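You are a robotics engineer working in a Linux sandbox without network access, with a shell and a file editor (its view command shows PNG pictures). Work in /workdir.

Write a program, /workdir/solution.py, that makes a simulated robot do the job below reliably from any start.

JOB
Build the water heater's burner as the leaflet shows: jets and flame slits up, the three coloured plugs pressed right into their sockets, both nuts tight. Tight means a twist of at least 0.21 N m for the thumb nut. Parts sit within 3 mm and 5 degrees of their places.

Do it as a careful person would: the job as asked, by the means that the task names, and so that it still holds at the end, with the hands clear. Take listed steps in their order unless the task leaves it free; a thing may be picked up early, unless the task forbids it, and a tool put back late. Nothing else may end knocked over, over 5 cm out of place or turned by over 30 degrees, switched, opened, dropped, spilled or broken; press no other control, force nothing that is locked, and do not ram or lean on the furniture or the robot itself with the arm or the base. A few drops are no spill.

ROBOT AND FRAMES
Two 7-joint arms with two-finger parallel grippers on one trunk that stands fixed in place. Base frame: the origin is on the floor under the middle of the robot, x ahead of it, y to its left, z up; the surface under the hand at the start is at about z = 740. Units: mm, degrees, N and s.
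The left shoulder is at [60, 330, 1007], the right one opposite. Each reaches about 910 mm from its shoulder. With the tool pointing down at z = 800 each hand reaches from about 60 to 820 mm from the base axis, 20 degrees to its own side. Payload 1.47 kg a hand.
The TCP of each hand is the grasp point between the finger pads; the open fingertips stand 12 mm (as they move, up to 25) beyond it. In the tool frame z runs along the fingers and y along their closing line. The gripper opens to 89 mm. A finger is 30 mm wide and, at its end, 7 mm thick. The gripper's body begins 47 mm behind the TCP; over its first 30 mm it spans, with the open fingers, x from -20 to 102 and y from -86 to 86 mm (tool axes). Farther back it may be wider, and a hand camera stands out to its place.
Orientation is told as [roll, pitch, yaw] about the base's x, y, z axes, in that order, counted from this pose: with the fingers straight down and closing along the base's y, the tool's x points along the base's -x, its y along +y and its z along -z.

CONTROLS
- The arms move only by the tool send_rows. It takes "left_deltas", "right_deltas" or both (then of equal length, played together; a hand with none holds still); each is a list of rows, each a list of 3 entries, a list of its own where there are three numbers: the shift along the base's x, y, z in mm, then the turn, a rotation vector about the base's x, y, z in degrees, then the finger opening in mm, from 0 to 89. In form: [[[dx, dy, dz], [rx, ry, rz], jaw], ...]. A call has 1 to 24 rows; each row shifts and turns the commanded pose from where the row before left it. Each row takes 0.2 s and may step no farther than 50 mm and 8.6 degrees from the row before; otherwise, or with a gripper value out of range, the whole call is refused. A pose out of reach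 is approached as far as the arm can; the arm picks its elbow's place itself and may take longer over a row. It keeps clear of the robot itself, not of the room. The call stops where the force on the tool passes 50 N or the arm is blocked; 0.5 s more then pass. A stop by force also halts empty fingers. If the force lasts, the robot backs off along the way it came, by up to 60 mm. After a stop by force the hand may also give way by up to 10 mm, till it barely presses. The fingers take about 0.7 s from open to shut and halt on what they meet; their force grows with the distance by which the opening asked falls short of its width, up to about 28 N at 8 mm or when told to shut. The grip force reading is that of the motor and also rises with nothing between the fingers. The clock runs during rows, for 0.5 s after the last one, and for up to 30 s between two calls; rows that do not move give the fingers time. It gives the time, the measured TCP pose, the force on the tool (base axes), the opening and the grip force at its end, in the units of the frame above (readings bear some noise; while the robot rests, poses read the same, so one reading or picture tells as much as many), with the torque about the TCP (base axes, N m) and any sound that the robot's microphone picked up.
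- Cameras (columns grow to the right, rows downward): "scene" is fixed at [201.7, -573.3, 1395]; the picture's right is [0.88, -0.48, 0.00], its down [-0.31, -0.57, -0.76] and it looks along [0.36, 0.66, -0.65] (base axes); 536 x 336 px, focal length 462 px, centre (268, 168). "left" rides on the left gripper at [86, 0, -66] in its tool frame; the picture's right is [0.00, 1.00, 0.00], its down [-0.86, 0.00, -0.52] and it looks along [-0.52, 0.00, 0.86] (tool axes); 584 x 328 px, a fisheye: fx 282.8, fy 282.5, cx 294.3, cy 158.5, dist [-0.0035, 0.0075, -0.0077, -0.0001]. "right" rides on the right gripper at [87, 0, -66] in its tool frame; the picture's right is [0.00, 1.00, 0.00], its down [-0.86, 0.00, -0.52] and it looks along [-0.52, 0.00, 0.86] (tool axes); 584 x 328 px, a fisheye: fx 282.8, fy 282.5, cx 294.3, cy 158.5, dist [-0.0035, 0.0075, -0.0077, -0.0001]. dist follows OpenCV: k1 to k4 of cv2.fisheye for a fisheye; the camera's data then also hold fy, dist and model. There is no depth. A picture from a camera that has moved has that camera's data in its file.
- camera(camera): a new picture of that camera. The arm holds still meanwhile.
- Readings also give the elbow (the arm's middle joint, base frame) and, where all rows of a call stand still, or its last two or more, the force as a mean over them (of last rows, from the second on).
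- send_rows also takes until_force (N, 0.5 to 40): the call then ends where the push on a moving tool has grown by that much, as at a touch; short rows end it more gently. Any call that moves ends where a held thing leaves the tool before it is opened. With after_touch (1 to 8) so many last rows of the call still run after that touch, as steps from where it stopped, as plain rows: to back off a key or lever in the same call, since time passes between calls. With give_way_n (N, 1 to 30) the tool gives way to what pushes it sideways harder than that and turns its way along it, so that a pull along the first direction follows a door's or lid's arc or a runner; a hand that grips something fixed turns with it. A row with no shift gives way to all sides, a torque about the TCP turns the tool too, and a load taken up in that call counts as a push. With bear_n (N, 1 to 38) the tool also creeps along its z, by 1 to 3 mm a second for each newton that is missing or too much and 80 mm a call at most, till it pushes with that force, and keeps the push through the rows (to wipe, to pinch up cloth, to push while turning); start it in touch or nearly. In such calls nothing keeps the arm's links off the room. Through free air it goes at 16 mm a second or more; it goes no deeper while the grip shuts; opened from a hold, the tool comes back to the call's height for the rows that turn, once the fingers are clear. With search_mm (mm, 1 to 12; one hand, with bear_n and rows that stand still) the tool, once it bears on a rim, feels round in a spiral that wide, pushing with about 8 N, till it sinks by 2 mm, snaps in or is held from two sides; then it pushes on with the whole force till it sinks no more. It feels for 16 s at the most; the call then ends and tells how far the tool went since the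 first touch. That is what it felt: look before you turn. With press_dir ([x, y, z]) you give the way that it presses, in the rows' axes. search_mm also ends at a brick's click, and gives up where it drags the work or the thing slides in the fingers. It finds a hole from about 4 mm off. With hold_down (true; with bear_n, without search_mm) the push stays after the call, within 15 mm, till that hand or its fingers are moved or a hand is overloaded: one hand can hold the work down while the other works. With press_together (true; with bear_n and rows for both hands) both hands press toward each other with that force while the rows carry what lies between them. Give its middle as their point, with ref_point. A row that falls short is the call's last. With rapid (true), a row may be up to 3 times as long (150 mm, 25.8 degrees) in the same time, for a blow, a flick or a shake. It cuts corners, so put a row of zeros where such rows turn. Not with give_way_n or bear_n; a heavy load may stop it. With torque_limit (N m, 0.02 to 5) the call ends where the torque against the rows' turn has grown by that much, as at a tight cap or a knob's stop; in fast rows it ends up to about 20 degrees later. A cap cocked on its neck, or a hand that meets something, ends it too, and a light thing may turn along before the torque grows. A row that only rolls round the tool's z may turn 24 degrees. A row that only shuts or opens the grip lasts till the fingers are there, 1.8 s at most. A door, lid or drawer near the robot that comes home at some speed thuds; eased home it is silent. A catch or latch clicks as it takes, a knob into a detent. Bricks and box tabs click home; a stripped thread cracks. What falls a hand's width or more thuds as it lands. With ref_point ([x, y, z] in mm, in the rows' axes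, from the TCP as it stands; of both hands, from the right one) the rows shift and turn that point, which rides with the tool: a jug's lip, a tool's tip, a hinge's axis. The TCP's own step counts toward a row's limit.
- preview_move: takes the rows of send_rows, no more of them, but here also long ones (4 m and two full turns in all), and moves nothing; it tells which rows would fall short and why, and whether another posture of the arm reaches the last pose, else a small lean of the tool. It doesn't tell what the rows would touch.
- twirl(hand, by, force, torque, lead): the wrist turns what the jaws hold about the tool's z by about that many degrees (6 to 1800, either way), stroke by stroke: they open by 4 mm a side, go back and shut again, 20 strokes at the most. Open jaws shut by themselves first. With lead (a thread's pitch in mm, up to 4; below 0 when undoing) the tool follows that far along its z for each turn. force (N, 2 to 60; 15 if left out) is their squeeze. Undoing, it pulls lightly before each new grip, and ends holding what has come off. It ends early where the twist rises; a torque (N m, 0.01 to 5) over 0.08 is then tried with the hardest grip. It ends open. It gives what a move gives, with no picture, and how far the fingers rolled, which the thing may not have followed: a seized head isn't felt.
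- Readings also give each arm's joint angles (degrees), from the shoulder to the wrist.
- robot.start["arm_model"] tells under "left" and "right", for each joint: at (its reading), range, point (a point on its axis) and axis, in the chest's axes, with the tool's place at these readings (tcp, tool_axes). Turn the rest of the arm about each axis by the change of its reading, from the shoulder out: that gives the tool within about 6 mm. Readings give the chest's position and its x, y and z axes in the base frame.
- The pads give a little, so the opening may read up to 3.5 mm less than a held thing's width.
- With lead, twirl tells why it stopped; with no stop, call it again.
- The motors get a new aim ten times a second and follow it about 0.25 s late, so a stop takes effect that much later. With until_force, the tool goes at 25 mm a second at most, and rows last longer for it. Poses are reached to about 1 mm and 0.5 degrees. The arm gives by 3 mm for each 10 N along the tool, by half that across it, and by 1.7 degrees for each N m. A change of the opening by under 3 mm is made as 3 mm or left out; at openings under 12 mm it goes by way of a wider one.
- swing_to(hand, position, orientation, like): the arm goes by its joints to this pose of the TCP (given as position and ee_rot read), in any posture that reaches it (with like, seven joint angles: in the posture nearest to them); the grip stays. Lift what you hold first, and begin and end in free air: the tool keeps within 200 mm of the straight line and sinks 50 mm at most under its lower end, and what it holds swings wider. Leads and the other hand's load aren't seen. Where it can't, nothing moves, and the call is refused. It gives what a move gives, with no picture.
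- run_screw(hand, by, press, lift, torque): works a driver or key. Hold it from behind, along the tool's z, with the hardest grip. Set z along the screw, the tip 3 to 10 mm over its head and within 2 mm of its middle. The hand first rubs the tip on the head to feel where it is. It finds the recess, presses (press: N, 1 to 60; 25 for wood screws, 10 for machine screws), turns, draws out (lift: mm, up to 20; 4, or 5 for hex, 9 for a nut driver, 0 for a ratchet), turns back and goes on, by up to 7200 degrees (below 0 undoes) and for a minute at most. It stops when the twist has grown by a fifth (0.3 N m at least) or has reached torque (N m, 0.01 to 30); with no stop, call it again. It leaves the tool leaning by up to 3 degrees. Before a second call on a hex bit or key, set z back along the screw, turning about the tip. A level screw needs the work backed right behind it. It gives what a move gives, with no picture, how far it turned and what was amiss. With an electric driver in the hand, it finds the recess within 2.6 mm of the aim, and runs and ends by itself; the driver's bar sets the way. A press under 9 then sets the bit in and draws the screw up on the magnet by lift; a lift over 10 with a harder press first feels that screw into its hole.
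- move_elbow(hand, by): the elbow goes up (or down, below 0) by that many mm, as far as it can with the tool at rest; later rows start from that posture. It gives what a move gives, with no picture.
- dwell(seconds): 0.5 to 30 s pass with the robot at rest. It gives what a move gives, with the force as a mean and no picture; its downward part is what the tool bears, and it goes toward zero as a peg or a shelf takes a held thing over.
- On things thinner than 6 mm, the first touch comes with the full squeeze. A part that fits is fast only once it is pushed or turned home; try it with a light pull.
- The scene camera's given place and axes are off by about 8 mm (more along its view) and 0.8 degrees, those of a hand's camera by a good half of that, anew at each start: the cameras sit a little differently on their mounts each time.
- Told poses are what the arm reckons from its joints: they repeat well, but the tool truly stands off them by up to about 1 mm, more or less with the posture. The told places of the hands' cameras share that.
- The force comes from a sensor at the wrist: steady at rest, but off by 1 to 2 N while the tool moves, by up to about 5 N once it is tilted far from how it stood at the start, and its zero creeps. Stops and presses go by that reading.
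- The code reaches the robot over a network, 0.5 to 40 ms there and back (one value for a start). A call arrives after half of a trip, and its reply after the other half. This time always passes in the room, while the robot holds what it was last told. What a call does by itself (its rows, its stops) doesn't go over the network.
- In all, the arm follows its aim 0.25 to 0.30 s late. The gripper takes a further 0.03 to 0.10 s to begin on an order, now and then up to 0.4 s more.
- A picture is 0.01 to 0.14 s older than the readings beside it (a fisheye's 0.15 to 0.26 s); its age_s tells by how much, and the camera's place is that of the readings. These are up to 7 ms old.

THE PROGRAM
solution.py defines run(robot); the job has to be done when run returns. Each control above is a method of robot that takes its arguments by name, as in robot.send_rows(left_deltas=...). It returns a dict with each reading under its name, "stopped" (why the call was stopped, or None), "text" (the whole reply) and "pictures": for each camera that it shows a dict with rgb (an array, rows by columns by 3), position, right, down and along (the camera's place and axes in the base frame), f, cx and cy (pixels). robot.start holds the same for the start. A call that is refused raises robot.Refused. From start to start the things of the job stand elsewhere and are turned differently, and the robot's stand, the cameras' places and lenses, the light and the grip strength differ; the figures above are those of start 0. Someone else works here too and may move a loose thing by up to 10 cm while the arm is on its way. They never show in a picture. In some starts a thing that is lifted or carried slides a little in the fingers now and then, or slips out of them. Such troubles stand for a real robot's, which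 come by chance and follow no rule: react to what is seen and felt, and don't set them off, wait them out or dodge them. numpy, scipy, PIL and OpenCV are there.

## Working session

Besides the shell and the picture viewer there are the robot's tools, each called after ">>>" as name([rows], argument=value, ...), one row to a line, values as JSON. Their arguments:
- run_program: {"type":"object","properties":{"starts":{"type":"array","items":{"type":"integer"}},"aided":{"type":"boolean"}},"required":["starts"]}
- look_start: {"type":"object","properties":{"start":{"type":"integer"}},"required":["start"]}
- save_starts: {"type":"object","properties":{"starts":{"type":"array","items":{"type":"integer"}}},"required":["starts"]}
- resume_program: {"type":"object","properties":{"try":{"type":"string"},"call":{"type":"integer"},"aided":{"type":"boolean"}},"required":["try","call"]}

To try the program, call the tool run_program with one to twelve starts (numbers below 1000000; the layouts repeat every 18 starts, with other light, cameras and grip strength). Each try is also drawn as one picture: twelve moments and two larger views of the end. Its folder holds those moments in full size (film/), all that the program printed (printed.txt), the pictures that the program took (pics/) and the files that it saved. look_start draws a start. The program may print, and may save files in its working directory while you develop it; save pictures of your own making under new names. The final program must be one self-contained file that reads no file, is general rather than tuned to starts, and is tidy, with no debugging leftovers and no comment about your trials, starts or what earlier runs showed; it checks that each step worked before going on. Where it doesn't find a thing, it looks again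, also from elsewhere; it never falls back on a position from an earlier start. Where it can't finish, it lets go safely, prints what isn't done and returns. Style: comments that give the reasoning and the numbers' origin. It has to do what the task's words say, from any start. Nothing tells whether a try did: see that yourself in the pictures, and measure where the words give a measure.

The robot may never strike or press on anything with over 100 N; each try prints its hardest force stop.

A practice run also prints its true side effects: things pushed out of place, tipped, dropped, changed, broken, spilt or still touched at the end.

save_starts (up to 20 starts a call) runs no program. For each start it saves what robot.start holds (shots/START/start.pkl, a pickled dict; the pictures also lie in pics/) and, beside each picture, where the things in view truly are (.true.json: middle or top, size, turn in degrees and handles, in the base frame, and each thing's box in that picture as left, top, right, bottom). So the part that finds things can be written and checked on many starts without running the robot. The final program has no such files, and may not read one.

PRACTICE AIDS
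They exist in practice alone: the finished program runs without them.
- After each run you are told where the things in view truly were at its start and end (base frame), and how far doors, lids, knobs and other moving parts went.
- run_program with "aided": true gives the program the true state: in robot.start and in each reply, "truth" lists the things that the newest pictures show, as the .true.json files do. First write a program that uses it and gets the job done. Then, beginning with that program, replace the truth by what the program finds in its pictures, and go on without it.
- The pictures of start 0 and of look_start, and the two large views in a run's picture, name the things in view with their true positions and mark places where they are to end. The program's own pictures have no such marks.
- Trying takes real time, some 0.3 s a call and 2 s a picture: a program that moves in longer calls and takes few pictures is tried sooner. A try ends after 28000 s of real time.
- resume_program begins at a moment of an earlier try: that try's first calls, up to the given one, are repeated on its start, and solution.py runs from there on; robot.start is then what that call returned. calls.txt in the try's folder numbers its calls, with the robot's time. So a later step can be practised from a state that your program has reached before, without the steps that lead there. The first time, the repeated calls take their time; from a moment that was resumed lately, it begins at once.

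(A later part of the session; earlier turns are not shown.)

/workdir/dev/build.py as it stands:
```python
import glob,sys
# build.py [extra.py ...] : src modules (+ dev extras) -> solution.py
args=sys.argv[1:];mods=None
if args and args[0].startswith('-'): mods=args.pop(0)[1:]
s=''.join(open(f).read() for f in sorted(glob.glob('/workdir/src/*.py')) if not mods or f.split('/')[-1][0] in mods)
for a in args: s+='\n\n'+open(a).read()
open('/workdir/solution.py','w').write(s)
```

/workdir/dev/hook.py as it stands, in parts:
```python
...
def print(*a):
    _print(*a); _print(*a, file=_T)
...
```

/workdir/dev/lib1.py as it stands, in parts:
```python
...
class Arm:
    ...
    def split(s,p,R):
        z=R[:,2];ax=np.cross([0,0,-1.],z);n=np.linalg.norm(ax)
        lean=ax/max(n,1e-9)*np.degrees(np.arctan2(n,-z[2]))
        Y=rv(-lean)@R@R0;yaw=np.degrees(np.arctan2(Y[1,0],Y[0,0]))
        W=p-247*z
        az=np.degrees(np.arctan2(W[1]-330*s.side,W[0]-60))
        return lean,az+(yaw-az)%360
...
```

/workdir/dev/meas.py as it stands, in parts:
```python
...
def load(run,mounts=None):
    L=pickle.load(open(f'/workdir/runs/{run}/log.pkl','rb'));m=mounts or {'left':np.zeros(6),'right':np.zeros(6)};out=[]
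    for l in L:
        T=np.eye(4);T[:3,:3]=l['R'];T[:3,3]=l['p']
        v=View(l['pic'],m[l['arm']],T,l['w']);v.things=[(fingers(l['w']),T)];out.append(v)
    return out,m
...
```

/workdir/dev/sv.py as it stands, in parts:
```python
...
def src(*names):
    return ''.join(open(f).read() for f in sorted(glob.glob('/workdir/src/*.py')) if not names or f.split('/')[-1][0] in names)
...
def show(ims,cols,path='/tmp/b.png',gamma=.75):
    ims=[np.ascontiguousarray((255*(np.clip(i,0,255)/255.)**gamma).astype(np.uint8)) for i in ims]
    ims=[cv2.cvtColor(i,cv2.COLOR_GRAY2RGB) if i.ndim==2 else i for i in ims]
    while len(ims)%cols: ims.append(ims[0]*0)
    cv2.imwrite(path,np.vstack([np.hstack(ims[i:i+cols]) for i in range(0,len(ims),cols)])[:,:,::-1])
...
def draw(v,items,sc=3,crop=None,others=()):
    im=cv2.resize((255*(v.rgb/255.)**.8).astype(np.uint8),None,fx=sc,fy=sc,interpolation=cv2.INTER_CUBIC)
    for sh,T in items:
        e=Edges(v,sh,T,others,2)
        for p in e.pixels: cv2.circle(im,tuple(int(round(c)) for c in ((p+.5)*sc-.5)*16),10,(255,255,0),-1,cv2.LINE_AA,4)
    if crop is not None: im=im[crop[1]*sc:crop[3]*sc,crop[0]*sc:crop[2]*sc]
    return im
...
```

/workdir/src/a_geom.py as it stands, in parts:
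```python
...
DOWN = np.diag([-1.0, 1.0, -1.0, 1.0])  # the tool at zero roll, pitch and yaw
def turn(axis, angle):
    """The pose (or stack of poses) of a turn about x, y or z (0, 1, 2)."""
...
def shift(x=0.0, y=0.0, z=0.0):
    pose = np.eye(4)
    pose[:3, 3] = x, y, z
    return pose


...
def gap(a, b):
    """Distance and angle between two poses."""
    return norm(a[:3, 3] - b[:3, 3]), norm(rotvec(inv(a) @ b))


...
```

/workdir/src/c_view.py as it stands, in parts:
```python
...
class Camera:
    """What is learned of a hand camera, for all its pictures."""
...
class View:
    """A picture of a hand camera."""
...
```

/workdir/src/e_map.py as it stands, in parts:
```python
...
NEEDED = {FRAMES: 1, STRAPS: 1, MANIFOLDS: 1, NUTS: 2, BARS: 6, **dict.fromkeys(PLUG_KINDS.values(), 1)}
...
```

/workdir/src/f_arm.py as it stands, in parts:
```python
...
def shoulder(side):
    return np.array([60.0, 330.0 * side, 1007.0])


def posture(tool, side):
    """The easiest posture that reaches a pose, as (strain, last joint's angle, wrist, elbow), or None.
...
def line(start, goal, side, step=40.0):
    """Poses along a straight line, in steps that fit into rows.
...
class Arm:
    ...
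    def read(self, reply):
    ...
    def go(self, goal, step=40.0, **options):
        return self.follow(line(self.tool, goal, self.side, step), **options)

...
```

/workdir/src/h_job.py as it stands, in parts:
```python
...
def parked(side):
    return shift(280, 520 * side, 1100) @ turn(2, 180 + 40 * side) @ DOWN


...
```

>>> run_program(starts=[12], aided=true)

```text
start 12: the program ran to its end; ended at 185 s after 104 calls; force stops 0; side effects: none; picture: runs/015_start12/film.png
truly, at the start (base frame, mm): burner frame middle [555.0, 50.0, 794.0], turned -90.0 degrees; jet manifold middle [682.0, 54.0, 753.0], turned -89.0 degrees; burner bar middle [539.0, 297.0, 775.0], turned -101.0 degrees; burner bar middle [532.0, 263.0, 775.0], turned -101.0 degrees; burner bar middle [526.0, 230.0, 775.0], turned -101.0 degrees; burner bar middle [527.0, -116.0, 775.0], turned -96.0 degrees; burner bar middle [523.0, -150.0, 775.0], turned -96.0 degrees; burner bar middle [520.0, -184.0, 775.0], turned -96.0 degrees; clamp strap middle [739.0, 72.0, 756.0], turned -88.0 degrees; thumb nut middle [710.0, 290.0, 747.0], turned -73.0 degrees; thumb nut middle [637.0, 264.0, 747.0], turned 80.0 degrees; pilot nozzle middle [384.0, -27.0, 747.0], turned -46.0 degrees; spark plug middle [757.0, -92.0, 748.0], turned 159.0 degrees; flame probe middle [714.0, -210.0, 747.0], turned 31.0 degrees; slotted block middle [523.0, -150.0, 751.0], turned -96.0 degrees; filter housing middle [503.0, -300.0, 793.0], turned 90.0 degrees
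truly, at the end (base frame, mm): burner frame middle [555.0, 50.0, 794.0], turned -90.0 degrees; jet manifold middle [573.0, 50.0, 757.0], turned 90.0 degrees; burner bar middle [539.0, 297.0, 775.0], turned -101.0 degrees; burner bar middle [532.0, 263.0, 775.0], turned -101.0 degrees; burner bar middle [526.0, 230.0, 775.0], turned -101.0 degrees; burner bar middle [527.0, -116.0, 775.0], turned -96.0 degrees; burner bar middle [523.0, -150.0, 775.0], turned -96.0 degrees; burner bar middle [520.0, -184.0, 775.0], turned -96.0 degrees; clamp strap middle [739.0, 72.0, 756.0], turned -88.0 degrees; thumb nut middle [710.0, 290.0, 747.0], turned -73.0 degrees; thumb nut middle [637.0, 264.0, 747.0], turned 80.0 degrees; pilot nozzle middle [384.0, -27.0, 747.0], turned -46.0 degrees; spark plug middle [757.0, -92.0, 748.0], turned 159.0 degrees; flame probe middle [714.0, -210.0, 747.0], turned 31.0 degrees; probe block middle [648.0, -150.0, 751.0], turned -90.0 degrees; strap rest middle [739.0, 72.0, 746.0], turned -88.0 degrees
jet manifold
   height -3.0
white plug
Traceback (most recent call last):
  File "solution.py", line 1244, in run
    try: _run(_Robot(robot))
         ~~~~^^^^^^^^^^^^^^^
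  File "solution.py", line 1192, in run
    job.install(step)
    ~~~~~~~~~~~^^^^^^
  File "solution.py", line 1180, in install
    self.pick(self.arms[side], thing, grasp)
    ~~~~~~~~~^^^^^^^^^^^^^^^^^^^^^^^^^^^^^^^
  File "solution.py", line 1098, in pick
    self.travel(arm, above(thing.pose @ grasp.tool))
    ~~~~~~~~~~~^^^^^^^^^^^^^^^^^^^^^^^^^^^^^^^^^^^^^
  File "solution.py", line 1037, in travel
    raise Mishap(f"the hand did not get there ({mover.stopped})")
<run_path>.Mishap: the hand did not get there (None)

real s 108
```

```bash
cd /workdir && awk '/fit begin/{p=1} p' runs/015_start12/trace.txt | cut -c1-260
```

```text
  fit begin frame v[66, 69, 72, 18, 21, 15] match 0.59 moved [0.9 1.5 0. ] rot [0.  0.  0.2] at [573.1  50.3 740. ]
  fit begin frame v[66, 69, 72, 18, 21, 15] match 0.60 moved [-0.  0.  0.] rot [0. 0. 0.] at [573.1  50.3 740. ]
  #74 r send_ n17 d[ 279.2  560.5 -142.1] j89.0 {} -> p[558.9  40.1 957.3] F[-0.2  0.   0. ] T[-0.01, -0.03, -0.01] w88.8 None
      right joints allow a turn about the tool's z of: [180.0, -210.0]
  #75 r send_ n1 d[0. 0. 0.] j89.0 {} -> p[558.8  39.7 957.8] F[-0.4  0.1  0. ] T[-0.02, -0.05, -0.01] w88.8 None
      right joints allow a turn about the tool's z of: [180.0, -210.0]
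  #77 r send_ n17 d[-278.8 -559.7  142.2] j89.0 {} -> p[ 279.7 -519.6 1100.8] F[ 0.2  0.4 -0.2] T[-0.06, 0.03, 0.0] w88.8 None
      right joints allow a turn about the tool's z of: [260.0, -260.0]
  fit begin frame v[76, 46, 43, 61] match 0.62 moved [ 0.6 -0.2  0. ] rot [0.  0.  0.1] at [573.8  50.1 740. ]
  fit begin frame v[76, 46, 43, 61] match 0.62 moved [ 0.  -0.1  0. ] rot [ 0.  0. -0.] at [573.8  50.  740. ]
jet manifold
  #78 l send_ n19 d[ 403.1 -477.7 -274.3] j26.0 {} -> p[681.9  41.9 825.5] F[-0.3  0.3  0. ] T[-0.05, -0.05, 0.01] w25.6 None
      left joints allow a turn about the tool's z of: [130.0, -230.0]
  #79 l send_ n1 d[0. 0. 0.] j26.0 {} -> p[682.8  42.  826. ] F[0.  0.4 0.2] T[-0.06, -0.01, 0.0] w25.6 None
      left joints allow a turn about the tool's z of: [130.0, -230.0]
  fit pick manifold v[80] match 0.52 moved [-0.3 -0.7  0. ] rot [ 0.   0.  -0.3] at [681.8  53.3 740. ]
  #81 l send_ n1 d[ -0.8  -0.6 -14.7] j26.0 {} -> p[681.9  41.4 811.2] F[ 0.   0.1 -0.1] T[-0.03, -0.02, 0.01] w25.6 None
      left joints allow a turn about the tool's z of: [130.0, -230.0]
  #82 l send_ n12 d[  0.1   0.  -34.9] j26.0 {'until_force': 5} -> p[681.9  41.8 776.7] F[-0.1  0.2  0.1] T[-0.03, -0.03, 0.01] w25.6 None
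      left joints allow a turn about the tool's z of: [130.0, -230.0]
  #83 l send_ n1 d[0. 0. 0.] j0.0 {} -> p[681.8  41.8 776.8] F[-0.2  0.3  0.7] T[0.02, 0.02, 0.01] w18.0 None
      left joints allow a turn about the tool's z of: [130.0, -230.0]
  #84 l send_ n2 d[0. 0. 0.] j0.0 {} -> p[681.7  41.9 776.8] F[-0.3 -0.2  0.6] T[-0.13, -0.07, 0.02] w18.0 None
      left joints allow a turn about the tool's z of: [130.0, -230.0]
  #85 l send_ n4 d[ 0.3 -0.5 49.5] j0.0 {} -> p[682.1  40.7 826.4] F[ 0.   0.  -1.3] T[0.0, 0.0, 0.0] w18.0 None
      left joints allow a turn about the tool's z of: [130.0, -230.0]
  #86 l send_ n1 d[0. 0. 0.] j0.0 {} -> p[682.2  40.7 826.4] F[ 0.  -0.1 -1.3] T[0.0, -0.02, 0.01] w18.0 None
      left joints allow a turn about the tool's z of: [130.0, -230.0]
  fit check_load manifold v[87] match 0.51 moved [ 0.2  0.4 -3.6] rot [-0.1  0.1  0. ] at [682.2  52.9 786.5]
  #88 l send_ n24 d[-92.7  18.5  75.8] j0.0 {} -> p[590.3  59.5 902.9] F[ 0.2 -0.2 -1.2] T[0.04, 0.02, 0.01] w18.0 None
      left joints allow a turn about the tool's z of: [300.0, -60.0]
  #89 l send_ n4 d[-16.1   3.2   9.1] j0.0 {} -> p[574.1  62.9 912.1] F[ 0.4  0.  -1.3] T[0.02, 0.06, 0.02] w18.0 None
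      left joints allow a turn about the tool's z of: [330.0, -30.0]
  #90 l send_ n1 d[0. 0. 0.] j0.0 {} -> p[574.3  62.8 912.6] F[ 0.4  0.2 -1.3] T[0.0, 0.06, 0.02] w18.0 None
      left joints allow a turn about the tool's z of: [330.0, -30.0]
  fit check_load manifold v[91] match 0.48 moved [ 0.3 -0.6 -0.5] rot [ 0.1 -0.3 -0.1] at [574.5  50.  872.2]
  fit check_frame frame v[91] match 0.60 moved [ 0.2 -0.2  0. ] rot [ 0.  0. -0.] at [573.4  50.  740. ]
  #92 l send_ n7 d[  -1.    -0.2 -104.6] j0.0 {} -> p[573.   62.3 807.7] F[ 0.7 -0.3 -0.9] T[0.05, 0.09, 0.03] w18.0 None
      left joints allow a turn about the tool's z of: [330.0, -20.0]
  #93 l send_ n1 d[0. 0. 0.] j0.0 {} -> p[573.2  62.5 808. ] F[ 0.6 -0.1 -1.2] T[0.03, 0.09, 0.04] w18.0 None
      left joints allow a turn about the tool's z of: [330.0, -20.0]
  fit check_load manifold v[94] match 0.54 moved [-0.  -0.3 -0.2] rot [-0.1 -0.8  0.4] at [573.3  49.5 767.4]
  fit check_frame frame v[94] match 0.54 moved [ 0.2 -0.4  0. ] rot [ 0.  0. -0.] at [573.6  49.6 740. ]
  #95 l send_ n1 d[ 0.3 -0.6 -7.6] j0.0 {} -> p[573.7  62.3 800.9] F[ 0.3 -0.2 -1.7] T[0.06, 0.05, 0.02] w18.0 None
      left joints allow a turn about the tool's z of: [330.0, -20.0]
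  #96 l send_ n3 d[-0.2 -0.4 -0.5] j0.0 {} -> p[574.2  61.8 799.9] F[ 0.5 -0.3 -0.8] T[0.04, 0.07, 0.03] w18.0 None
      left joints allow a turn about the tool's z of: [330.0, -20.0]
  #97 l send_ n3 d[-0.7  0.1  0.5] j0.0 {} -> p[573.2  61.8 800.5] F[ 0.7 -0.1 -1.2] T[0.02, 0.1, 0.04] w18.0 None
      left joints allow a turn about the tool's z of: [330.0, -20.0]
  #98 l send_ n13 d[  0.3   0.1 -18.5] j0.0 {'until_force': 4} -> p[573.   61.7 782.7] F[ 0.7 -0.2  0.2] T[-0.14, 0.06, 0.04] w18.0 None
      left joints allow a turn about the tool's z of: [330.0, -20.0]
  #99 l send_ n10 d[0. 0. 0.] j0.0 {'bear_n': 5, 'press_dir': [0, 0, -1]} -> p[573.4  61.1 780.8] F[-0.4  0.5  3.4] T[-0.4, 0.05, 0.05] w18.0 None
      left joints allow a turn about the tool's z of: [330.0, -20.0]
  #100 l send_ n2 d[-0.2  0.1  0.9] j0.0 {} -> p[573.2  61.6 781. ] F[ 0.5 -0.8  0.9] T[-0.21, 0.04, 0.03] w18.0 None
      left joints allow a turn about the tool's z of: [330.0, -20.0]
   height -3.0
  #101 l send_ n1 d[0. 0. 0.] j26.0 {} -> p[573.2  61.7 779.9] F[ 0.2 -0.5  0.3] T[0.06, 0.03, 0.01] w26.4 None
      left joints allow a turn about the tool's z of: [330.0, -20.0]
  #102 l send_ n2 d[0. 0. 0.] j26.0 {} -> p[573.3  61.6 780. ] F[ 0.1 -0.4  0.3] T[0.05, 0.02, 0.01] w26.4 None
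      left joints allow a turn about the tool's z of: [330.0, -20.0]
  #103 l send_ n4 d[-0.1  0.  50. ] j26.0 {} -> p[572.6  62.  829.9] F[ 0.9 -0.1  0. ] T[0.03, 0.12, 0.04] w26.4 None
      left joints allow a turn about the tool's z of: [330.0, -20.0]
white plug
  #104 l send_ n20 d[ 178.1 -154.8  -11. ] j22.6 {} -> p[697.6 -45.5 850.6] F[ 0.5 -0.2  0.1] T[0.0, 0.08, -0.02] w22.4 None
      left hand out of reach, approached as far as the arm can: row 14 (row 14: joint 1 at its end (1 is at the shoulder); short by 6.0 mm and 2.0 degrees) | left joints allow a turn about the tool's z of: [270.0, -70.0]
Traceback (most recent call last):
  File "solution.py", line 1244, in run
    try: _run(_Robot(robot))
         ~~~~^^^^^^^^^^^^^^^
  File "solution.py", line 1192, in run
    job.install(step)
    ~~~~~~~~~~~^^^^^^
  File "solution.py", line 1180, in install
    self.pick(self.arms[side], thing, grasp)
    ~~~~~~~~~^^^^^^^^^^^^^^^^^^^^^^^^^^^^^^^
  File "solution.py", line 1098, in pick
    self.travel(arm, above(thing.pose @ grasp.tool))
    ~~~~~~~~~~~^^^^^^^^^^^^^^^^^^^^^^^^^^^^^^^^^^^^^
  File "solution.py", line 1037, in travel
    raise Mishap(f"the hand did not get there ({mover.stopped})")
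<run_path>.Mishap: the hand did not get there (None)

real s 108
```

```bash
cd /workdir && python3 - <<'E'
import pickle,json
s=pickle.load(open('shots/0/start.pkl','rb'))
print(s.keys())
for a in ('left','right'):
    print(json.dumps(s['arm_model'][a]))
E
cat dev/kin.py; grep -h "out of reach" runs/*/printed.txt | head -5 | cut -c1-400
```

```text
dict_keys(['stopped', 'text', 't', 'left_position', 'left_ee_rot', 'left_ft_force', 'left_ft_torque', 'left_grip_width', 'left_gripper_force', 'left_joint angles', 'left_elbow', 'right_position', 'right_ee_rot', 'right_ft_force', 'right_ft_torque', 'right_grip_width', 'right_gripper_force', 'right_joint angles', 'right_elbow', 'chest position', 'chest axes', 'pictures', 'arm_model'])
{"at": [39.26, -14.8, -14.29, 123.46, -3.89, 70.93, -153.44], "range": [[-175.0, 175.0], [-116.0, 118.0], [-175.0, 175.0], [-3.0, 181.0], [-175.0, 175.0], [-95.0, 178.0], [-175.0, 175.0]], "point": [[60.0, 330.0, 0.0], [60.0, 330.0, 0.0], [2.0, 377.4, 283.3], [48.3, 356.3, 296.3], [362.5, 204.2, 257.5], [362.5, 204.2, 257.5], [430.4, 170.2, 160.5]], "axis": [[0.0, 0.0, -1.0], [0.6328, 0.7743, 0.0], [0.1978, -0.1617, -0.9668], [0.4285, 0.9013, -0.063], [-0.8445, 0.4244, 0.3266], [0.4493, 0.8934, 0.0011], [-0.0006, -0.0009, 1.0]], "slides": [false, false, false, false, false, false, false], "tcp": [430.5, 170.3, 10.7], "tool_axes": [[-1.0, 0.0024, -0.0006], [0.0024, 1.0, 0.0009], [0.0006, 0.0009, -1.0]]}
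{"at": [57.88, -26.53, -20.55, 119.28, -9.0, 85.86, -139.96], "range": [[-175.0, 175.0], [-116.0, 118.0], [-175.0, 175.0], [-3.0, 181.0], [-175.0, 175.0], [-95.0, 178.0], [-175.0, 175.0]], "point": [[60.0, -330.0, 0.0], [60.0, -330.0, 0.0], [-9.6, -440.9, 262.1], [29.4, -413.4, 284.1], [303.2, -199.6, 335.5], [303.2, -199.6, 335.5], [361.3, -150.7, 238.5]], "axis": [[0.0, 0.0, 1.0], [-0.8469, 0.5317, 0.0], [-0.2375, -0.3784, 0.8947], [-0.626, 0.7639, 0.1568], [0.764, 0.6411, -0.0727], [-0.6427, 0.7661, 0.0008], [-0.001, 0.0002, -1.0]], "slides": [false, false, false, false, false, false, false], "tcp": [361.2, -150.7, 88.7], "tool_axes": [[-1.0, 0.0007, 0.001], [0.0007, 1.0, 0.0002], [-0.001, 0.0002, -1.0]]}
import numpy as np
from scipy.spatial.transform import Rotation as Rot
def rot(axis,deg):
    a=np.radians(np.asarray(deg,float));c,s=np.cos(a),np.sin(a)
    i,j=((1,2),(2,0),(0,1))[axis]
    R=np.zeros(a.shape+(3,3));R[...,axis,axis]=1
    R[...,i,i]=R[...,j,j]=c;R[...,j,i]=s;R[...,i,j]=-s
    return R
UP=np.array([52.5,0,293.]);FORE=np.array([-77.5,0,342.5]);HAND=np.array([-76,0,247.])
LIM=np.array([[-175,175],[-116,118],[-175,175],[-3,181],[-175,175],[-95,178],[-175,175.]])
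def fk(q,side):
    s=-side
    q=np.array(q)*[s,1,s,1,s,1,s]
    S=np.array([60,330*side,1007.])
    R3=rot(2,q[0])@rot(1,q[1])@rot(2,q[2]);E=S+R3@UP
    R4=R3@rot(1,q[3]);W=E+R4@FORE
    R6=R4@rot(2,q[4])@rot(1,q[5]);P=W+R6@HAND
    return P,R6@rot(2,q[6]+180),E,W
def ik_all(p,R,side):
    S=np.array([60,330*side,1007.])
    q7=np.arange(-174,175,2.)
    R6=R@rot(2,-q7-180);W=p-R6@HAND
    u=np.einsum('nji,nj->ni',R6,W-S);L=np.linalg.norm(u,axis=1)
    a,b=np.linalg.norm(UP),np.linalg.norm(FORE)
    c=(L*L-a*a-b*b)/(2*a*b)
    q4=np.degrees(np.arccos(np.clip(c,-1,1))+np.arctan2(UP[0],UP[2])-np.arctan2(FORE[0],FORE[2]))
    m=rot(1,-q4)@UP+FORE
    s5=-u[:,1]/m[:,0];ok=(abs(c)<1)&(abs(s5)<1)
    out=[]
    for sg in (1,-1):
        q5=np.degrees(np.arctan2(s5,sg*np.sqrt(np.clip(1-s5*s5,0,1))))
        q6=np.degrees(np.arctan2(m[:,0]*np.cos(np.radians(q5)),m[:,2])-np.arctan2(u[:,0],u[:,2]));q6=(q6+140)%360-140
        R3=R6@rot(1,-q6)@rot(2,-q5)@rot(1,-q4);E=S+R3@UP
        for t in (1,-1):
            q2=t*np.degrees(np.arccos(np.clip(R3[:,2,2],-1,1)))
            q1=np.degrees(np.arctan2(t*R3[:,1,2],t*R3[:,0,2]));q3=np.degrees(np.arctan2(t*R3[:,2,1],-t*R3[:,2,0]))
            q=np.stack([q1,q2,q3,q4,q5,q6,q7],1)*[-side,1,-side,1,-side,1,-side]
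            out.append(np.c_[q,E,L][ok])
    o=np.concatenate(out)
    return o[((o[:,:7]>LIM[:,0]+3)&(o[:,:7]<LIM[:,1]-3)).all(1)]
def ik(p,R,side):
    o=ik_all(np.array(p,float),R,side)
    if not len(o): return None
    c=-o[:,9]/100+(o[:,2]/60)**2+(o[:,4]/90)**2+np.maximum(abs(o[:,6])-160,0)/10
    return o[c.argmin()]
right hand out of reach, approached as far as the arm can: row 10 (row 10: the arm is stretched; short by 34.0 mm and 2.0 degrees)
right hand out of reach, approached as far as the arm can: row 1 (row 1: the arm is stretched; short by 33.0 mm and 1.0 degrees)
right hand out of reach, approached as far as the arm can: row 1 (row 1: the arm is stretched; short by 43.0 mm and 1.0 degrees)
right hand out of reach, approached as far as the arm can: row 1 (row 1: the arm is stretched; short by 39.0 mm and 1.0 degrees)
right hand out of reach, approached as far as the arm can: row 2 (row 2: the arm is stretched; short by 38.0 mm and 1.0 degrees)
```

```bash
cd /workdir && cat > dev/lg.py <<'E'
exec(open('/workdir/dev/sv.py').read());exec(src('a','b','c','d','e','f','g','h'))
SH={k.name:k.shape for k in NEEDED}
def runlog(name):
    f=sorted(glob.glob(f'/workdir/runs/{name}*/log.pkl'))[-1];L=pickle.load(open(f,'rb'));V={};C={}
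    for l in L:
        if l['arm'] not in C: C[l['arm']]=Camera();C[l['arm']].__dict__.update(l['camera'])
        p=dict(zip(("right","down","along","position"),l['told'][:3].T),f=l['focal'][0],fy=l['focal'][1],cx=l['centre'][0],cy=l['centre'][1],dist=l['dist'],rgb=cv2.imdecode(l['rgb'],1))
        v=View(p,C[l['arm']],l['tool'],l['w']);v.fits=l['fits'];v.truth=l['truth'];v.arm=l['arm'];v.n=l['n'];V[l['n']]=v
    return V
def pic(v,sc=2,crop=None,fits=True):
    it=[(SH[n],p) for who,n,p0,p,m in v.fits if n and fits]
    im=draw(v,it,sc,crop);cv2.putText(im,str(v.n),(5,20),0,.6,(255,0,255),2);return im
if __name__=='__main__' and len(sys.argv)>2 and sys.argv[0].endswith('lg.py'):
    V=runlog(sys.argv[1]);ids=[int(i) for i in sys.argv[2:]];n=len(ids)
    show([pic(V[i],3 if n==1 else 2 if n<5 else 1,(92,0,492,328) if 1<n<5 else None) for i in ids],1 if n==1 else 2 if n<5 else 3,gamma=1)
E
python3 dev/lg.py 015 80 87 91 94
```

```text
(no output)
```

View /tmp/b.png

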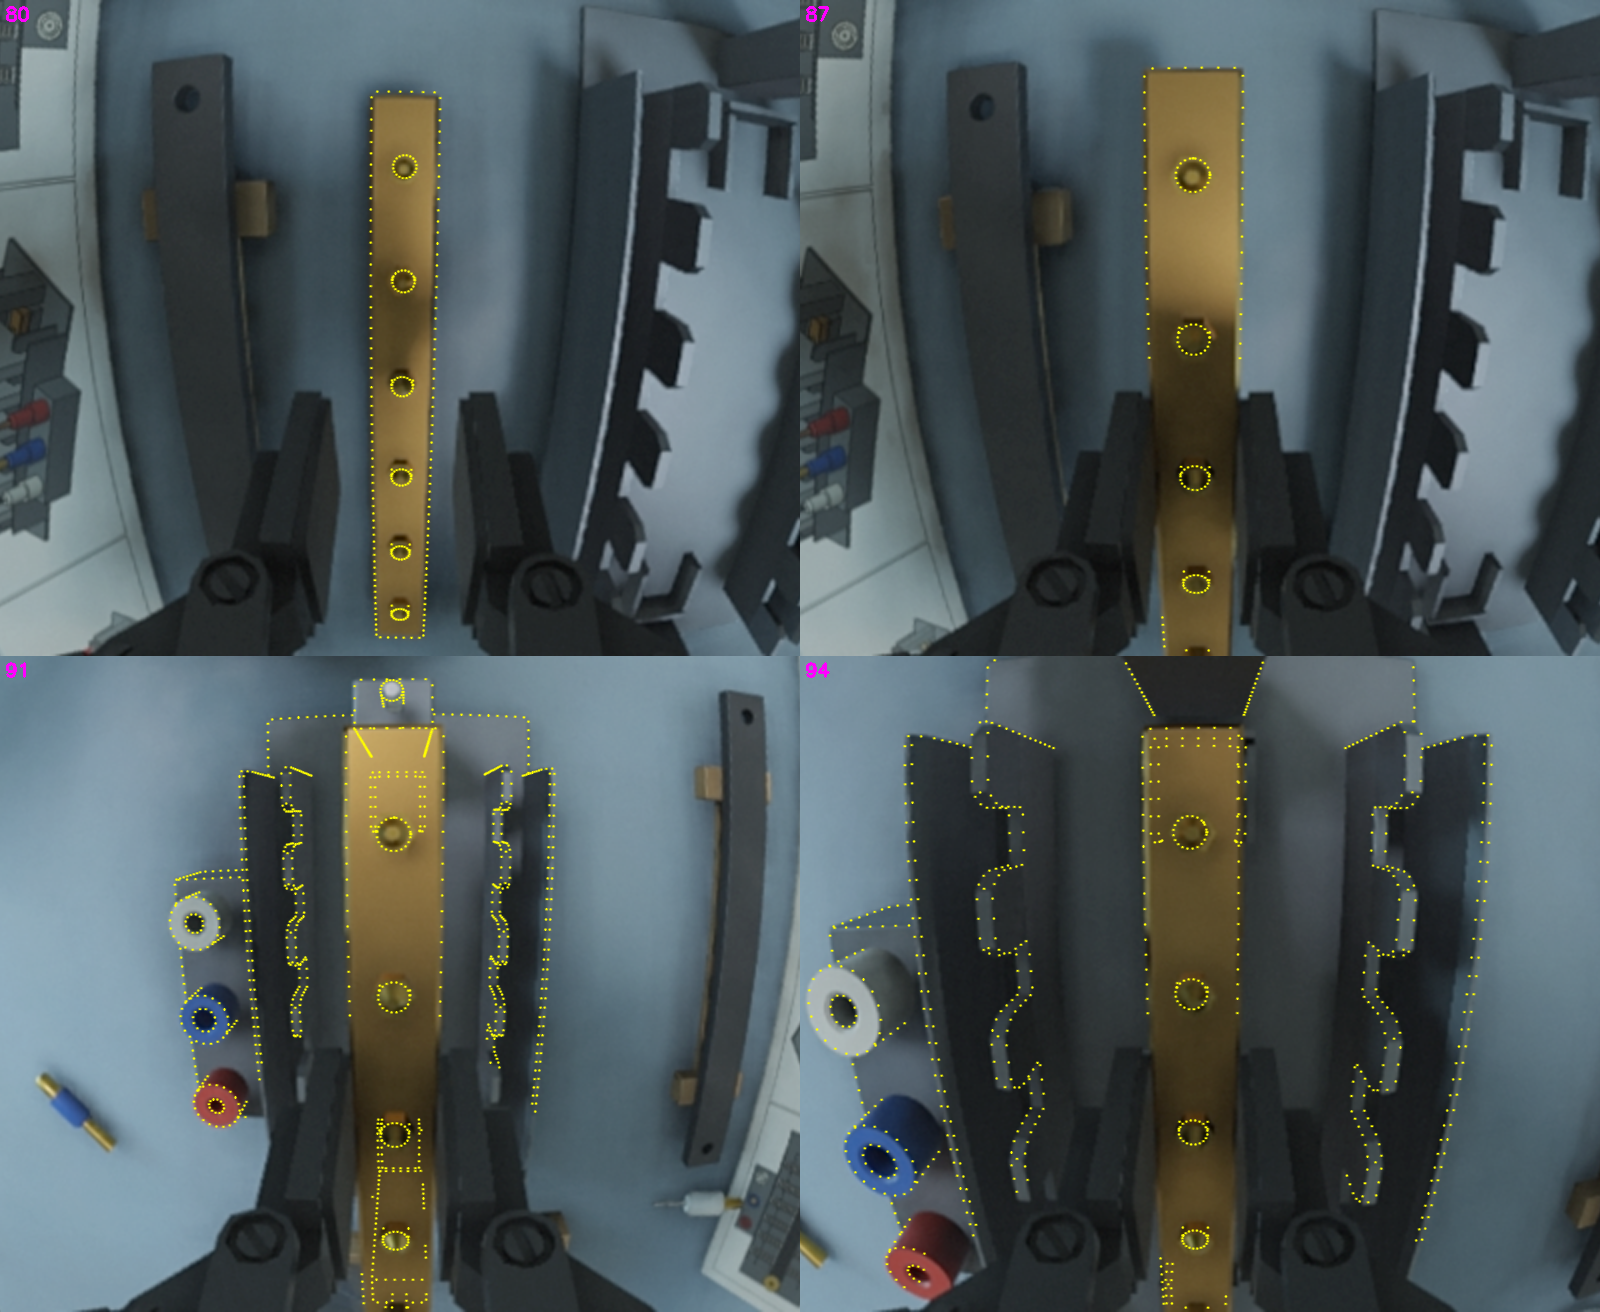

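```bash
cd /workdir && cat > dev/x_joint.py <<'E'
def run(robot):
    np.set_printoptions(precision=0,suppress=True,linewidth=200)
    arms=[Arm(robot,n) for n in ('left','right')]
    rd=Arm.read
    def read(s,r): rd(s,r);s.q=np.array(r[s.name+'_joint angles']);s.el=np.array(r[s.name+'_elbow'])
    Arm.read=read
    for a in arms: a.go(shift(z=max(0,1060-a.tool[2,3]))@a.tool);a.go(parked(a.side));print(a.q)
    rng=np.random.default_rng(0)
    for a in arms:
        for k in range(40):
            while True:
                x,y=rng.uniform(380,720),a.side*rng.uniform(-150,330)
                g=shift(x,y,rng.uniform(960,1000))@turn(2,rng.uniform(0,360))@turn(1,rng.choice([0,0,0,-30,30,45]))@DOWN
                if k%8==7: g=parked(a.side)
                if posture(g,a.side) and all(posture(p,a.side) for p in line(a.tool,g,a.side)): break
            a.go(g);p=posture(g,a.side)
            print(a.name[0],g[:3,3],a.q,'el',a.el-shoulder(a.side),'mine',p[3]-shoulder(a.side),p[1],np.array(gap(g,a.tool)),a.text.split('out of reach')[1][40:120] if 'out of reach' in a.text else '')
        a.go(parked(a.side))
E
python3 dev/build.py dev/x_joint.py
```

```text
(no output)
```

>>> run_program(starts=[12], aided=true)

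```text
start 12: the program ran to its end; ended at 350 s after 103 calls; force stops 0; side effects: none; picture: runs/016_start12/film.png
truly, at the start (base frame, mm): burner frame middle [555.0, 50.0, 794.0], turned -90.0 degrees; jet manifold middle [682.0, 54.0, 753.0], turned -89.0 degrees; burner bar middle [539.0, 297.0, 775.0], turned -101.0 degrees; burner bar middle [532.0, 263.0, 775.0], turned -101.0 degrees; burner bar middle [526.0, 230.0, 775.0], turned -101.0 degrees; burner bar middle [527.0, -116.0, 775.0], turned -96.0 degrees; burner bar middle [523.0, -150.0, 775.0], turned -96.0 degrees; burner bar middle [520.0, -184.0, 775.0], turned -96.0 degrees; clamp strap middle [739.0, 72.0, 756.0], turned -88.0 degrees; thumb nut middle [710.0, 290.0, 747.0], turned -73.0 degrees; thumb nut middle [637.0, 264.0, 747.0], turned 80.0 degrees; pilot nozzle middle [384.0, -27.0, 747.0], turned -46.0 degrees; spark plug middle [757.0, -92.0, 748.0], turned 159.0 degrees; flame probe middle [714.0, -210.0, 747.0], turned 31.0 degrees; slotted block middle [523.0, -150.0, 751.0], turned -96.0 degrees; filter housing middle [503.0, -300.0, 793.0], turned 90.0 degrees
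truly, at the end (base frame, mm): burner frame middle [555.0, 50.0, 794.0], turned -90.0 degrees; jet manifold middle [682.0, 54.0, 753.0], turned -89.0 degrees; burner bar middle [539.0, 297.0, 775.0], turned -101.0 degrees; burner bar middle [532.0, 263.0, 775.0], turned -101.0 degrees; burner bar middle [526.0, 230.0, 775.0], turned -101.0 degrees; burner bar middle [527.0, -116.0, 775.0], turned -96.0 degrees; burner bar middle [523.0, -150.0, 775.0], turned -96.0 degrees; burner bar middle [520.0, -184.0, 775.0], turned -96.0 degrees; clamp strap middle [739.0, 72.0, 756.0], turned -88.0 degrees; thumb nut middle [710.0, 290.0, 747.0], turned -73.0 degrees; thumb nut middle [637.0, 264.0, 747.0], turned 80.0 degrees; pilot nozzle middle [384.0, -27.0, 747.0], turned -46.0 degrees; spark plug middle [757.0, -92.0, 748.0], turned 159.0 degrees; flame probe middle [714.0, -210.0, 747.0], turned 31.0 degrees; pepper pot middle [338.0, 415.0, 769.0], turned 90.0 degrees; cruet handle middle [543.0, 575.0, 826.0], turned 90.0 degrees
7. -67. 976.] [-123.   18.  152.  140.   23.   41.  110.] el [ -6. -55. 293.] mine [-13. -41. 295.] 106.0 [2. 0.] 
r [ 599. -198.  963.] [-123.  -14.  144.  109.  -25.   54.   89.] el [ 87.  77. 274.] mine [ 92.  62. 276.] 92.0 [1. 0.] 
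r [557. -55. 962.] [-126.  -22.  150.   93.   11.   68.  132.] el [109. 106. 256.] mine [130.  67. 260.] 140.0 [1. 0.] 
r [ 435. -259.  993.] [-120.   33.  155.  149.  -65.   68.  108.] el [ -41. -115.  271.] mine [-107.  -19.  277.] 96.0 [1. 0.] 
r [ 280. -520. 1100.] [-132.   68.  140.  122.  -41.  114.   51.] el [-148. -213.  145.] mine [-101.   81.  268.] 0.0 [1. 0.] 
r [ 615. -288.  993.] [-132.  -46.  122.   68.   10.   96.  111.] el [188. 139. 185.] mine [197.  55. 216.] 130.0 [2. 1.] 
r [634. 108. 977.] [-112.  -61.  134.   45.   -5.   75.   83.] el [137. 241. 109.] mine [169. 212. 124.] 94.0 [1. 0.] 
r [ 714. -252.  991.] [-156.  -46.  144.   52.   26.   88. -144.] el [233.  70. 171.] mine [233.  32. 182.] -134.0 [1. 0.] 
r [ 501. -104.  969.] [-92. -26. 121.  99.  -6.  78. -68.] el [ 50. 152. 251.] mine [ 97.  84. 268.] -54.0 [1. 0.] 
r [ 438. -127.  981.] [-84.  18. 119. 123. -18.  67. -19.] el [ 53. -64. 286.] mine [  8.   7. 297.] -34.0 [1. 1.] 
r [ 417. -150.  977.] [-112.   44.  135.  154.  -39.   34.   11.] el [ -31. -177.  237.] mine [-97. -59. 275.] -26.0 [1. 0.] 
r [478.  40. 988.] [-91. -27. 121.  92.  24.  74. -45.] el [ 48. 156. 249.] mine [103.  84. 266.] -28.0 [1. 0.] 
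r [ 280. -520. 1100.] [-141.   62.  140.  123.  -36.  108.   45.] el [-165. -179.  172.] mine [-101.   81.  268.] 0.0 [2. 0.] 
r [ 622. -255.  987.] [-40.  31.  62.  89. -28.  77.  73.] el [163. -75. 238.] mine [140.  23. 262.] 54.0 [2. 1.] 
r [ 572. -300.  976.] [-98.  10.  96. 123.  24.  46. 102.] el [ 45. -53. 289.] mine [ 49. -21. 293.] 96.0 [1. 0.] 
r [ 678. -279.  962.] [-26.  38.  46.  75. -27.  78. 128.] el [206. -58. 207.] mine [194.  12. 226.] 114.0 [1. 0.] 
r [ 648. -141.  968.] [-39.  22.  58. 112.  -9.  29. 157.] el [133. -50. 262.] mine [114.  13. 275.] 138.0 [1. 0.] 
r [ 552. -241.  969.] [-56. -20.  62. 136.  52.  34. 123.] el [ -5.  90. 284.] mine [  4. -21. 297.] 150.0 [1. 0.] 
r [445. 118. 991.] [-99. -45. 140.  59.  -1.  95. -68.] el [ 70. 227. 179.] mine [114. 196. 193.] -56.0 [2. 0.] 
r [515.   9. 971.] [-73. -59.  99.  94.  14.  68.  81.] el [-25. 258. 146.] mine [ 94. 143. 244.] 116.0 [1. 0.] 
r [ 280. -520. 1100.] [-34. -36.  -4. 127.  -2.  89.   2.] el [-109.   70.  268.] mine [-101.   81.  268.] 0.0 [2. 0.]
```

```bash
cd /workdir && cat runs/016*/printed.txt | sed 's/\. / /g; s/\.\]/]/g; s/  */ /g'| cut -c1-200
```

```text
[ 1 -42 -26 126 -17 93 20]
[-31 -36 -7 127 -4 89 4]
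l [597 -21 962] [ 44 37 -18 67 11 78 -147] el [ 167 -140 203] mine [ 181 -113 207] 140.0 [1 0] 
l [690 141 989] [ 73 37 -65 97 24 41 22] el [ 101 -170 222] mine [133 -67 258] -50.0 [1 0] 
l [698 242 960] [ 48 35 -60 95 65 63 95] el [ 161 -111 225] mine [155 11 254] -114.0 [1 0] 
l [482 53 961] [ 72 9 -41 110 6 63 -107] el [ 59 -70 283] mine [ 73 -48 284] 102.0 [2 0] 
l [713 179 986] [ 55 61 -72 59 28 80 70] el [ 191 -189 128] mine [217 -93 182] -96.0 [1 0] 
l [426 196 981] [ 145 25 -132 130 20 68 -65] el [-53 -84 280] mine [-27 11 296] 48.0 [1 0] 
l [545 277 997] [ 140 11 -145 128 41 50 -78] el [ 8 -33 296] mine [ 3 21 297] 70.0 [1 1] 
l [ 280 520 1100] [ 107 40 -159 126 13 91 -16] el [ -26 -148 257] mine [-101 -81 268] 0.0 [1 0] 
l [398 44 968] [ 150 13 -114 122 13 64 -118] el [-16 -64 290] mine [ 17 -21 296] 108.0 [1 0] 
l [577 -7 987] [ 162 -37 -124 85 -2 65 -77] el [204 19 216] mine [161 -66 241] 96.0 [0 0] 
l [530 308 980] [ 137 24 -140 146 79 35 -90] el [-36 -81 284] mine [-43 37 292] 74.0 [1 0] 
l [718 305 978] [ 151 -46 -142 62 4 78 91] el [225 88 174] mine [230 36 185] -80.0 [1 0] 
l [549 104 991] [ 152 -24 -117 97 -22 73 9] el [144 24 259] mine [104 -48 275] 6.0 [1 0] 
l [622 297 965] [ 157 -27 -133 93 -49 82 119] el [167 28 244] mine [143 -43 257] -108.0 [1 0] 
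l [695 315 961] [ 154 -42 -135 68 -28 80 147] el [218 65 192] mine [208 -7 212] -132.0 [1 0] 
l [ 280 520 1100] [ 108 39 -160 126 13 91 -16] el [ -29 -145 258] mine [-101 -81 268] 0.0 [1 1] 
l [660 80 969] [ 56 59 -75 59 56 95 109] el [ 187 -185 140] mine [207 -82 198] -132.0 [1 1] 
l [402 254 963] [ 138 35 -134 139 27 69 -67] el [ -77 -119 262] mine [-64 11 290] 44.0 [1 0] 
l [708 120 970] [ 33 57 -44 39 36 93 -86] el [ 243 -114 129] mine [247 -83 143] 76.0 [1 0] 
l [682 -42 965] [ 48 44 -38 69 56 65 -75] el [ 181 -151 181] mine [204 -90 197] 64.0 [1 0] 
l [568 239 982] [ 69 38 -66 88 6 85 -72] el [ 115 -166 219] mine [143 -66 253] 52.0 [1 0] 
l [568 135 994] [ 64 20 -51 96 16 72 -117] el [ 93 -99 265] mine [112 -39 273] 106.0 [2 0] 
l [518 287 962] [ 78 69 -99 99 38 95 90] el [ 105 -255 112] mine [113 -48 271] -136.0 [2 0] 
l [ 280 520 1100] [ 106 40 -159 126 14 91 -17] el [ -23 -149 257] mine [-101 -81 268] 0.0 [1 0] 
l [546 319 991] [ 128 2 -144 123 52 65 -112] el [ 45 9 294] mine [ 39 39 293] 108.0 [2 0] 
l [673 273 980] [ 158 -35 -140 74 -22 79 -39] el [200 43 216] mine [189 -14 230] 50.0 [2 0] 
l [607 310 997] [ 157 -25 -133 90 -45 88 121] el [158 25 251] mine [135 -43 262] -110.0 [2 0] 
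l [437 40 996] [ 157 20 -114 127 -12 50 72] el [-57 -76 282] mine [ -5 -25 297] -86.0 [2 0] 
l [577 -57 981] [ 61 44 -44 60 29 85 32] el [ 144 -185 183] mine [ 177 -128 202] -46.0 [2 0] 
l [714 124 960] [ 34 60 -52 39 42 93 103] el [ 245 -118 121] mine [252 -78 138] -116.0 [1 0] 
l [713 133 973] [ 28 54 -31 39 24 91 -103] el [ 245 -100 136] mine [250 -76 142] 96.0 [1 0] 
l [ 280 520 1100] [ 15 -48 -33 125 -24 97 28] el [-174 76 229] mine [-101 -81 268] 0.0 [1 0] 
l [405 90 990] [103 -40 -71 128 -8 62 -77] el [ 88 157 237] mine [ 9 8 297] 108.0 [1 0] 
l [401 198 964] [ 67 -27 -41 137 -18 65 -1] el [ -6 101 280] mine [-45 21 293] 16.0 [0 0] 
l [596 88 967] [ 58 30 -45 85 22 74 74] el [ 126 -134 234] mine [147 -71 249] -86.0 [1 1] 
l [622 71 980] [ 58 39 -51 74 29 80 113] el [ 146 -156 207] mine [176 -76 228] -130.0 [1 1] 
l [412 128 968] [ 91 34 -63 96 0 102 135] el [ 43 -186 228] mine [ 109 -104 257] -154.0 [1 0] 
l [544 240 984] [ 70 7 -62 110 7 67 61] el [ 65 -42 288] mine [ 69 -15 289] -66.0 [1 0] 
l [402 251 975] [ 58 -74 -66 160 -38 44 -35] el [-106 260 100] mine [-132 19 266] 98.0 [2 0] 
l [ 280 520 1100] [ 18 -49 -34 125 -25 97 30] el [-174 86 225] mine [-101 -81 268] 0.0 [2 0] 
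r [ 410 -190 992] [ 17 -11 -18 131 40 79 -123] el [ -2 -17 297] mine [ -1 -27 296] -122.0 [2 0] 
r [ 490 -232 969] [ -9 -13 32 134 -28 51 89] el [-17 31 296] mine [-13 16 297] 92.0 [2 0] 
r [564 96 976] [ 15 51 52 55 -38 89 -124] el [227 105 161] mine [179 152 184] -140.0 [2 0] 
r [ 633 -259 966] [-25 26 40 90 -18 71 -55] el [163 -38 246] mine [153 17 255] -66.0 [2 0] 
r [ 674 -187 972] [-13 39 41 70 -25 80 -70] el [218 -15 202] mine [197 50 218] -84.0 [1 0] 
r [ 697 -178 993] [-10 29 41 87 -51 64 -97] el [182 2 236] mine [153 64 247] -108.0 [1 0] 
r [ 394 -192 983] [-10 -27 44 137 -13 65 -81] el [-91 53 278] mine [-44 -12 294] -68.0 [1 0] 
r [ 280 -520 1100] [-56 -37 10 127 6 89 -8] el [-66 116 266] mine [-101 81 268] 0.0 [1 0] 
r [ 513 -211 978] [-32 -1 47 116 1 65 -17] el [ 47 15 293] mine [ 47 17 293] -18.0 [2 0] 
r [ 423 -199 971] [ -4 18 44 103 -31 106 158] el [126 28 268] mine [ 90 79 273] 148.0 [2 0] 
r [617 -7 967] [ -5 55 70 63 -50 90 -11] el [253 29 154] mine [189 105 204] -32.0 [1 0] 
r [ 492 -303 968] [-89 37 107 122 -37 74 28] el [ 52 -164 243] mine [ 18 -3 297] 0.0 [1 0] 
r [388 72 995] [-16 39 88 99 -40 82 -26] el [193 -2 226] mine [ 57 75 282] -54.0 [1 0] 
r [ 456 -118 960] [-18 34 73 97 -41 103 -16] el [183 -8 235] mine [ 94 84 270] -36.0 [2 0] 
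r [ 575 -39 1000] [-19 53 85 77 -53 94 -95] el [241 -28 172] mine [141 85 248] -124.0 [1 0] 
r [ 280 -520 1100] [-146 59 141 124 -34 105 41] el [-171 -157 186] mine [-101 81 268] 0.0 [1 0] 
r [ 623 -283 974] [-133 -27 127 91 22 73 85] el [142 90 246] mine [141 16 262] 98.0 [2 0] 
r [ 659 -131 979] [-135 -40 136 68 27 82 92] el [178 128 201] mine [194 65 216] 106.0 [1 0] 
r [ 386 -128 968] [-115 19 150 134 -11 63 -130] el [ 2 -60 292] mine [-29 -15 296] -140.0 [3 0] 
r [417 -67 976] [-123 18 152 140 23 41 110] el [ -6 -55 293] mine [-13 -41 295] 106.0 [2 0] 
r [ 599 -198 963] [-123 -14 144 109 -25 54 89] el [ 87 77 274] mine [ 92 62 276] 92.0 [1 0] 
r [557 -55 962] [-126 -22 150 93 11 68 132] el [109 106 256] mine [130 67 260] 140.0 [1 0] 
r [ 435 -259 993] [-120 33 155 149 -65 68 108] el [ -41 -115 271] mine [-107 -19 277] 96.0 [1 0] 
r [ 280 -520 1100] [-132 68 140 122 -41 114 51] el [-148 -213 145] mine [-101 81 268] 0.0 [1 0] 
r [ 615 -288 993] [-132 -46 122 68 10 96 111] el [188 139 185] mine [197 55 216] 130.0 [2 1] 
r [634 108 977] [-112 -61 134 45 -5 75 83] el [137 241 109] mine [169 212 124] 94.0 [1 0] 
r [ 714 -252 991] [-156 -46 144 52 26 88 -144] el [233 70 171] mine [233 32 182] -134.0 [1 0] 
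r [ 501 -104 969] [-92 -26 121 99 -6 78 -68] el [ 50 152 251] mine [ 97 84 268] -54.0 [1 0] 
r [ 438 -127 981] [-84 18 119 123 -18 67 -19] el [ 53 -64 286] mine [ 8 7 297] -34.0 [1 1] 
r [ 417 -150 977] [-112 44 135 154 -39 34 11] el [ -31 -177 237] mine [-97 -59 275] -26.0 [1 0] 
r [478 40 988] [-91 -27 121 92 24 74 -45] el [ 48 156 249] mine [103 84 266] -28.0 [1 0] 
r [ 280 -520 1100] [-141 62 140 123 -36 108 45] el [-165 -179 172] mine [-101 81 268] 0.0 [2 0] 
r [ 622 -255 987] [-40 31 62 89 -28 77 73] el [163 -75 238] mine [140 23 262] 54.0 [2 1] 
r [ 572 -300 976] [-98 10 96 123 24 46 102] el [ 45 -53 289] mine [ 49 -21 293] 96.0 [1 0] 
r [ 678 -279 962] [-26 38 46 75 -27 78 128] el [206 -58 207] mine [194 12 226] 114.0 [1 0] 
r [ 648 -141 968] [-39 22 58 112 -9 29 157] el [133 -50 262] mine [114 13 275] 138.0 [1 0] 
r [ 552 -241 969] [-56 -20 62 136 52 34 123] el [ -5 90 284] mine [ 4 -21 297] 150.0 [1 0] 
r [445 118 991] [-99 -45 140 59 -1 95 -68] el [ 70 227 179] mine [114 196 193] -56.0 [2 0] 
r [515 9 971] [-73 -59 99 94 14 68 81] el [-25 258 146] mine [ 94 143 244] 116.0 [1 0] 
r [ 280 -520 1100] [-34 -36 -4 127 -2 89 2] el [-109 70 268] mine [-101 81 268] 0.0 [2 0] 
```

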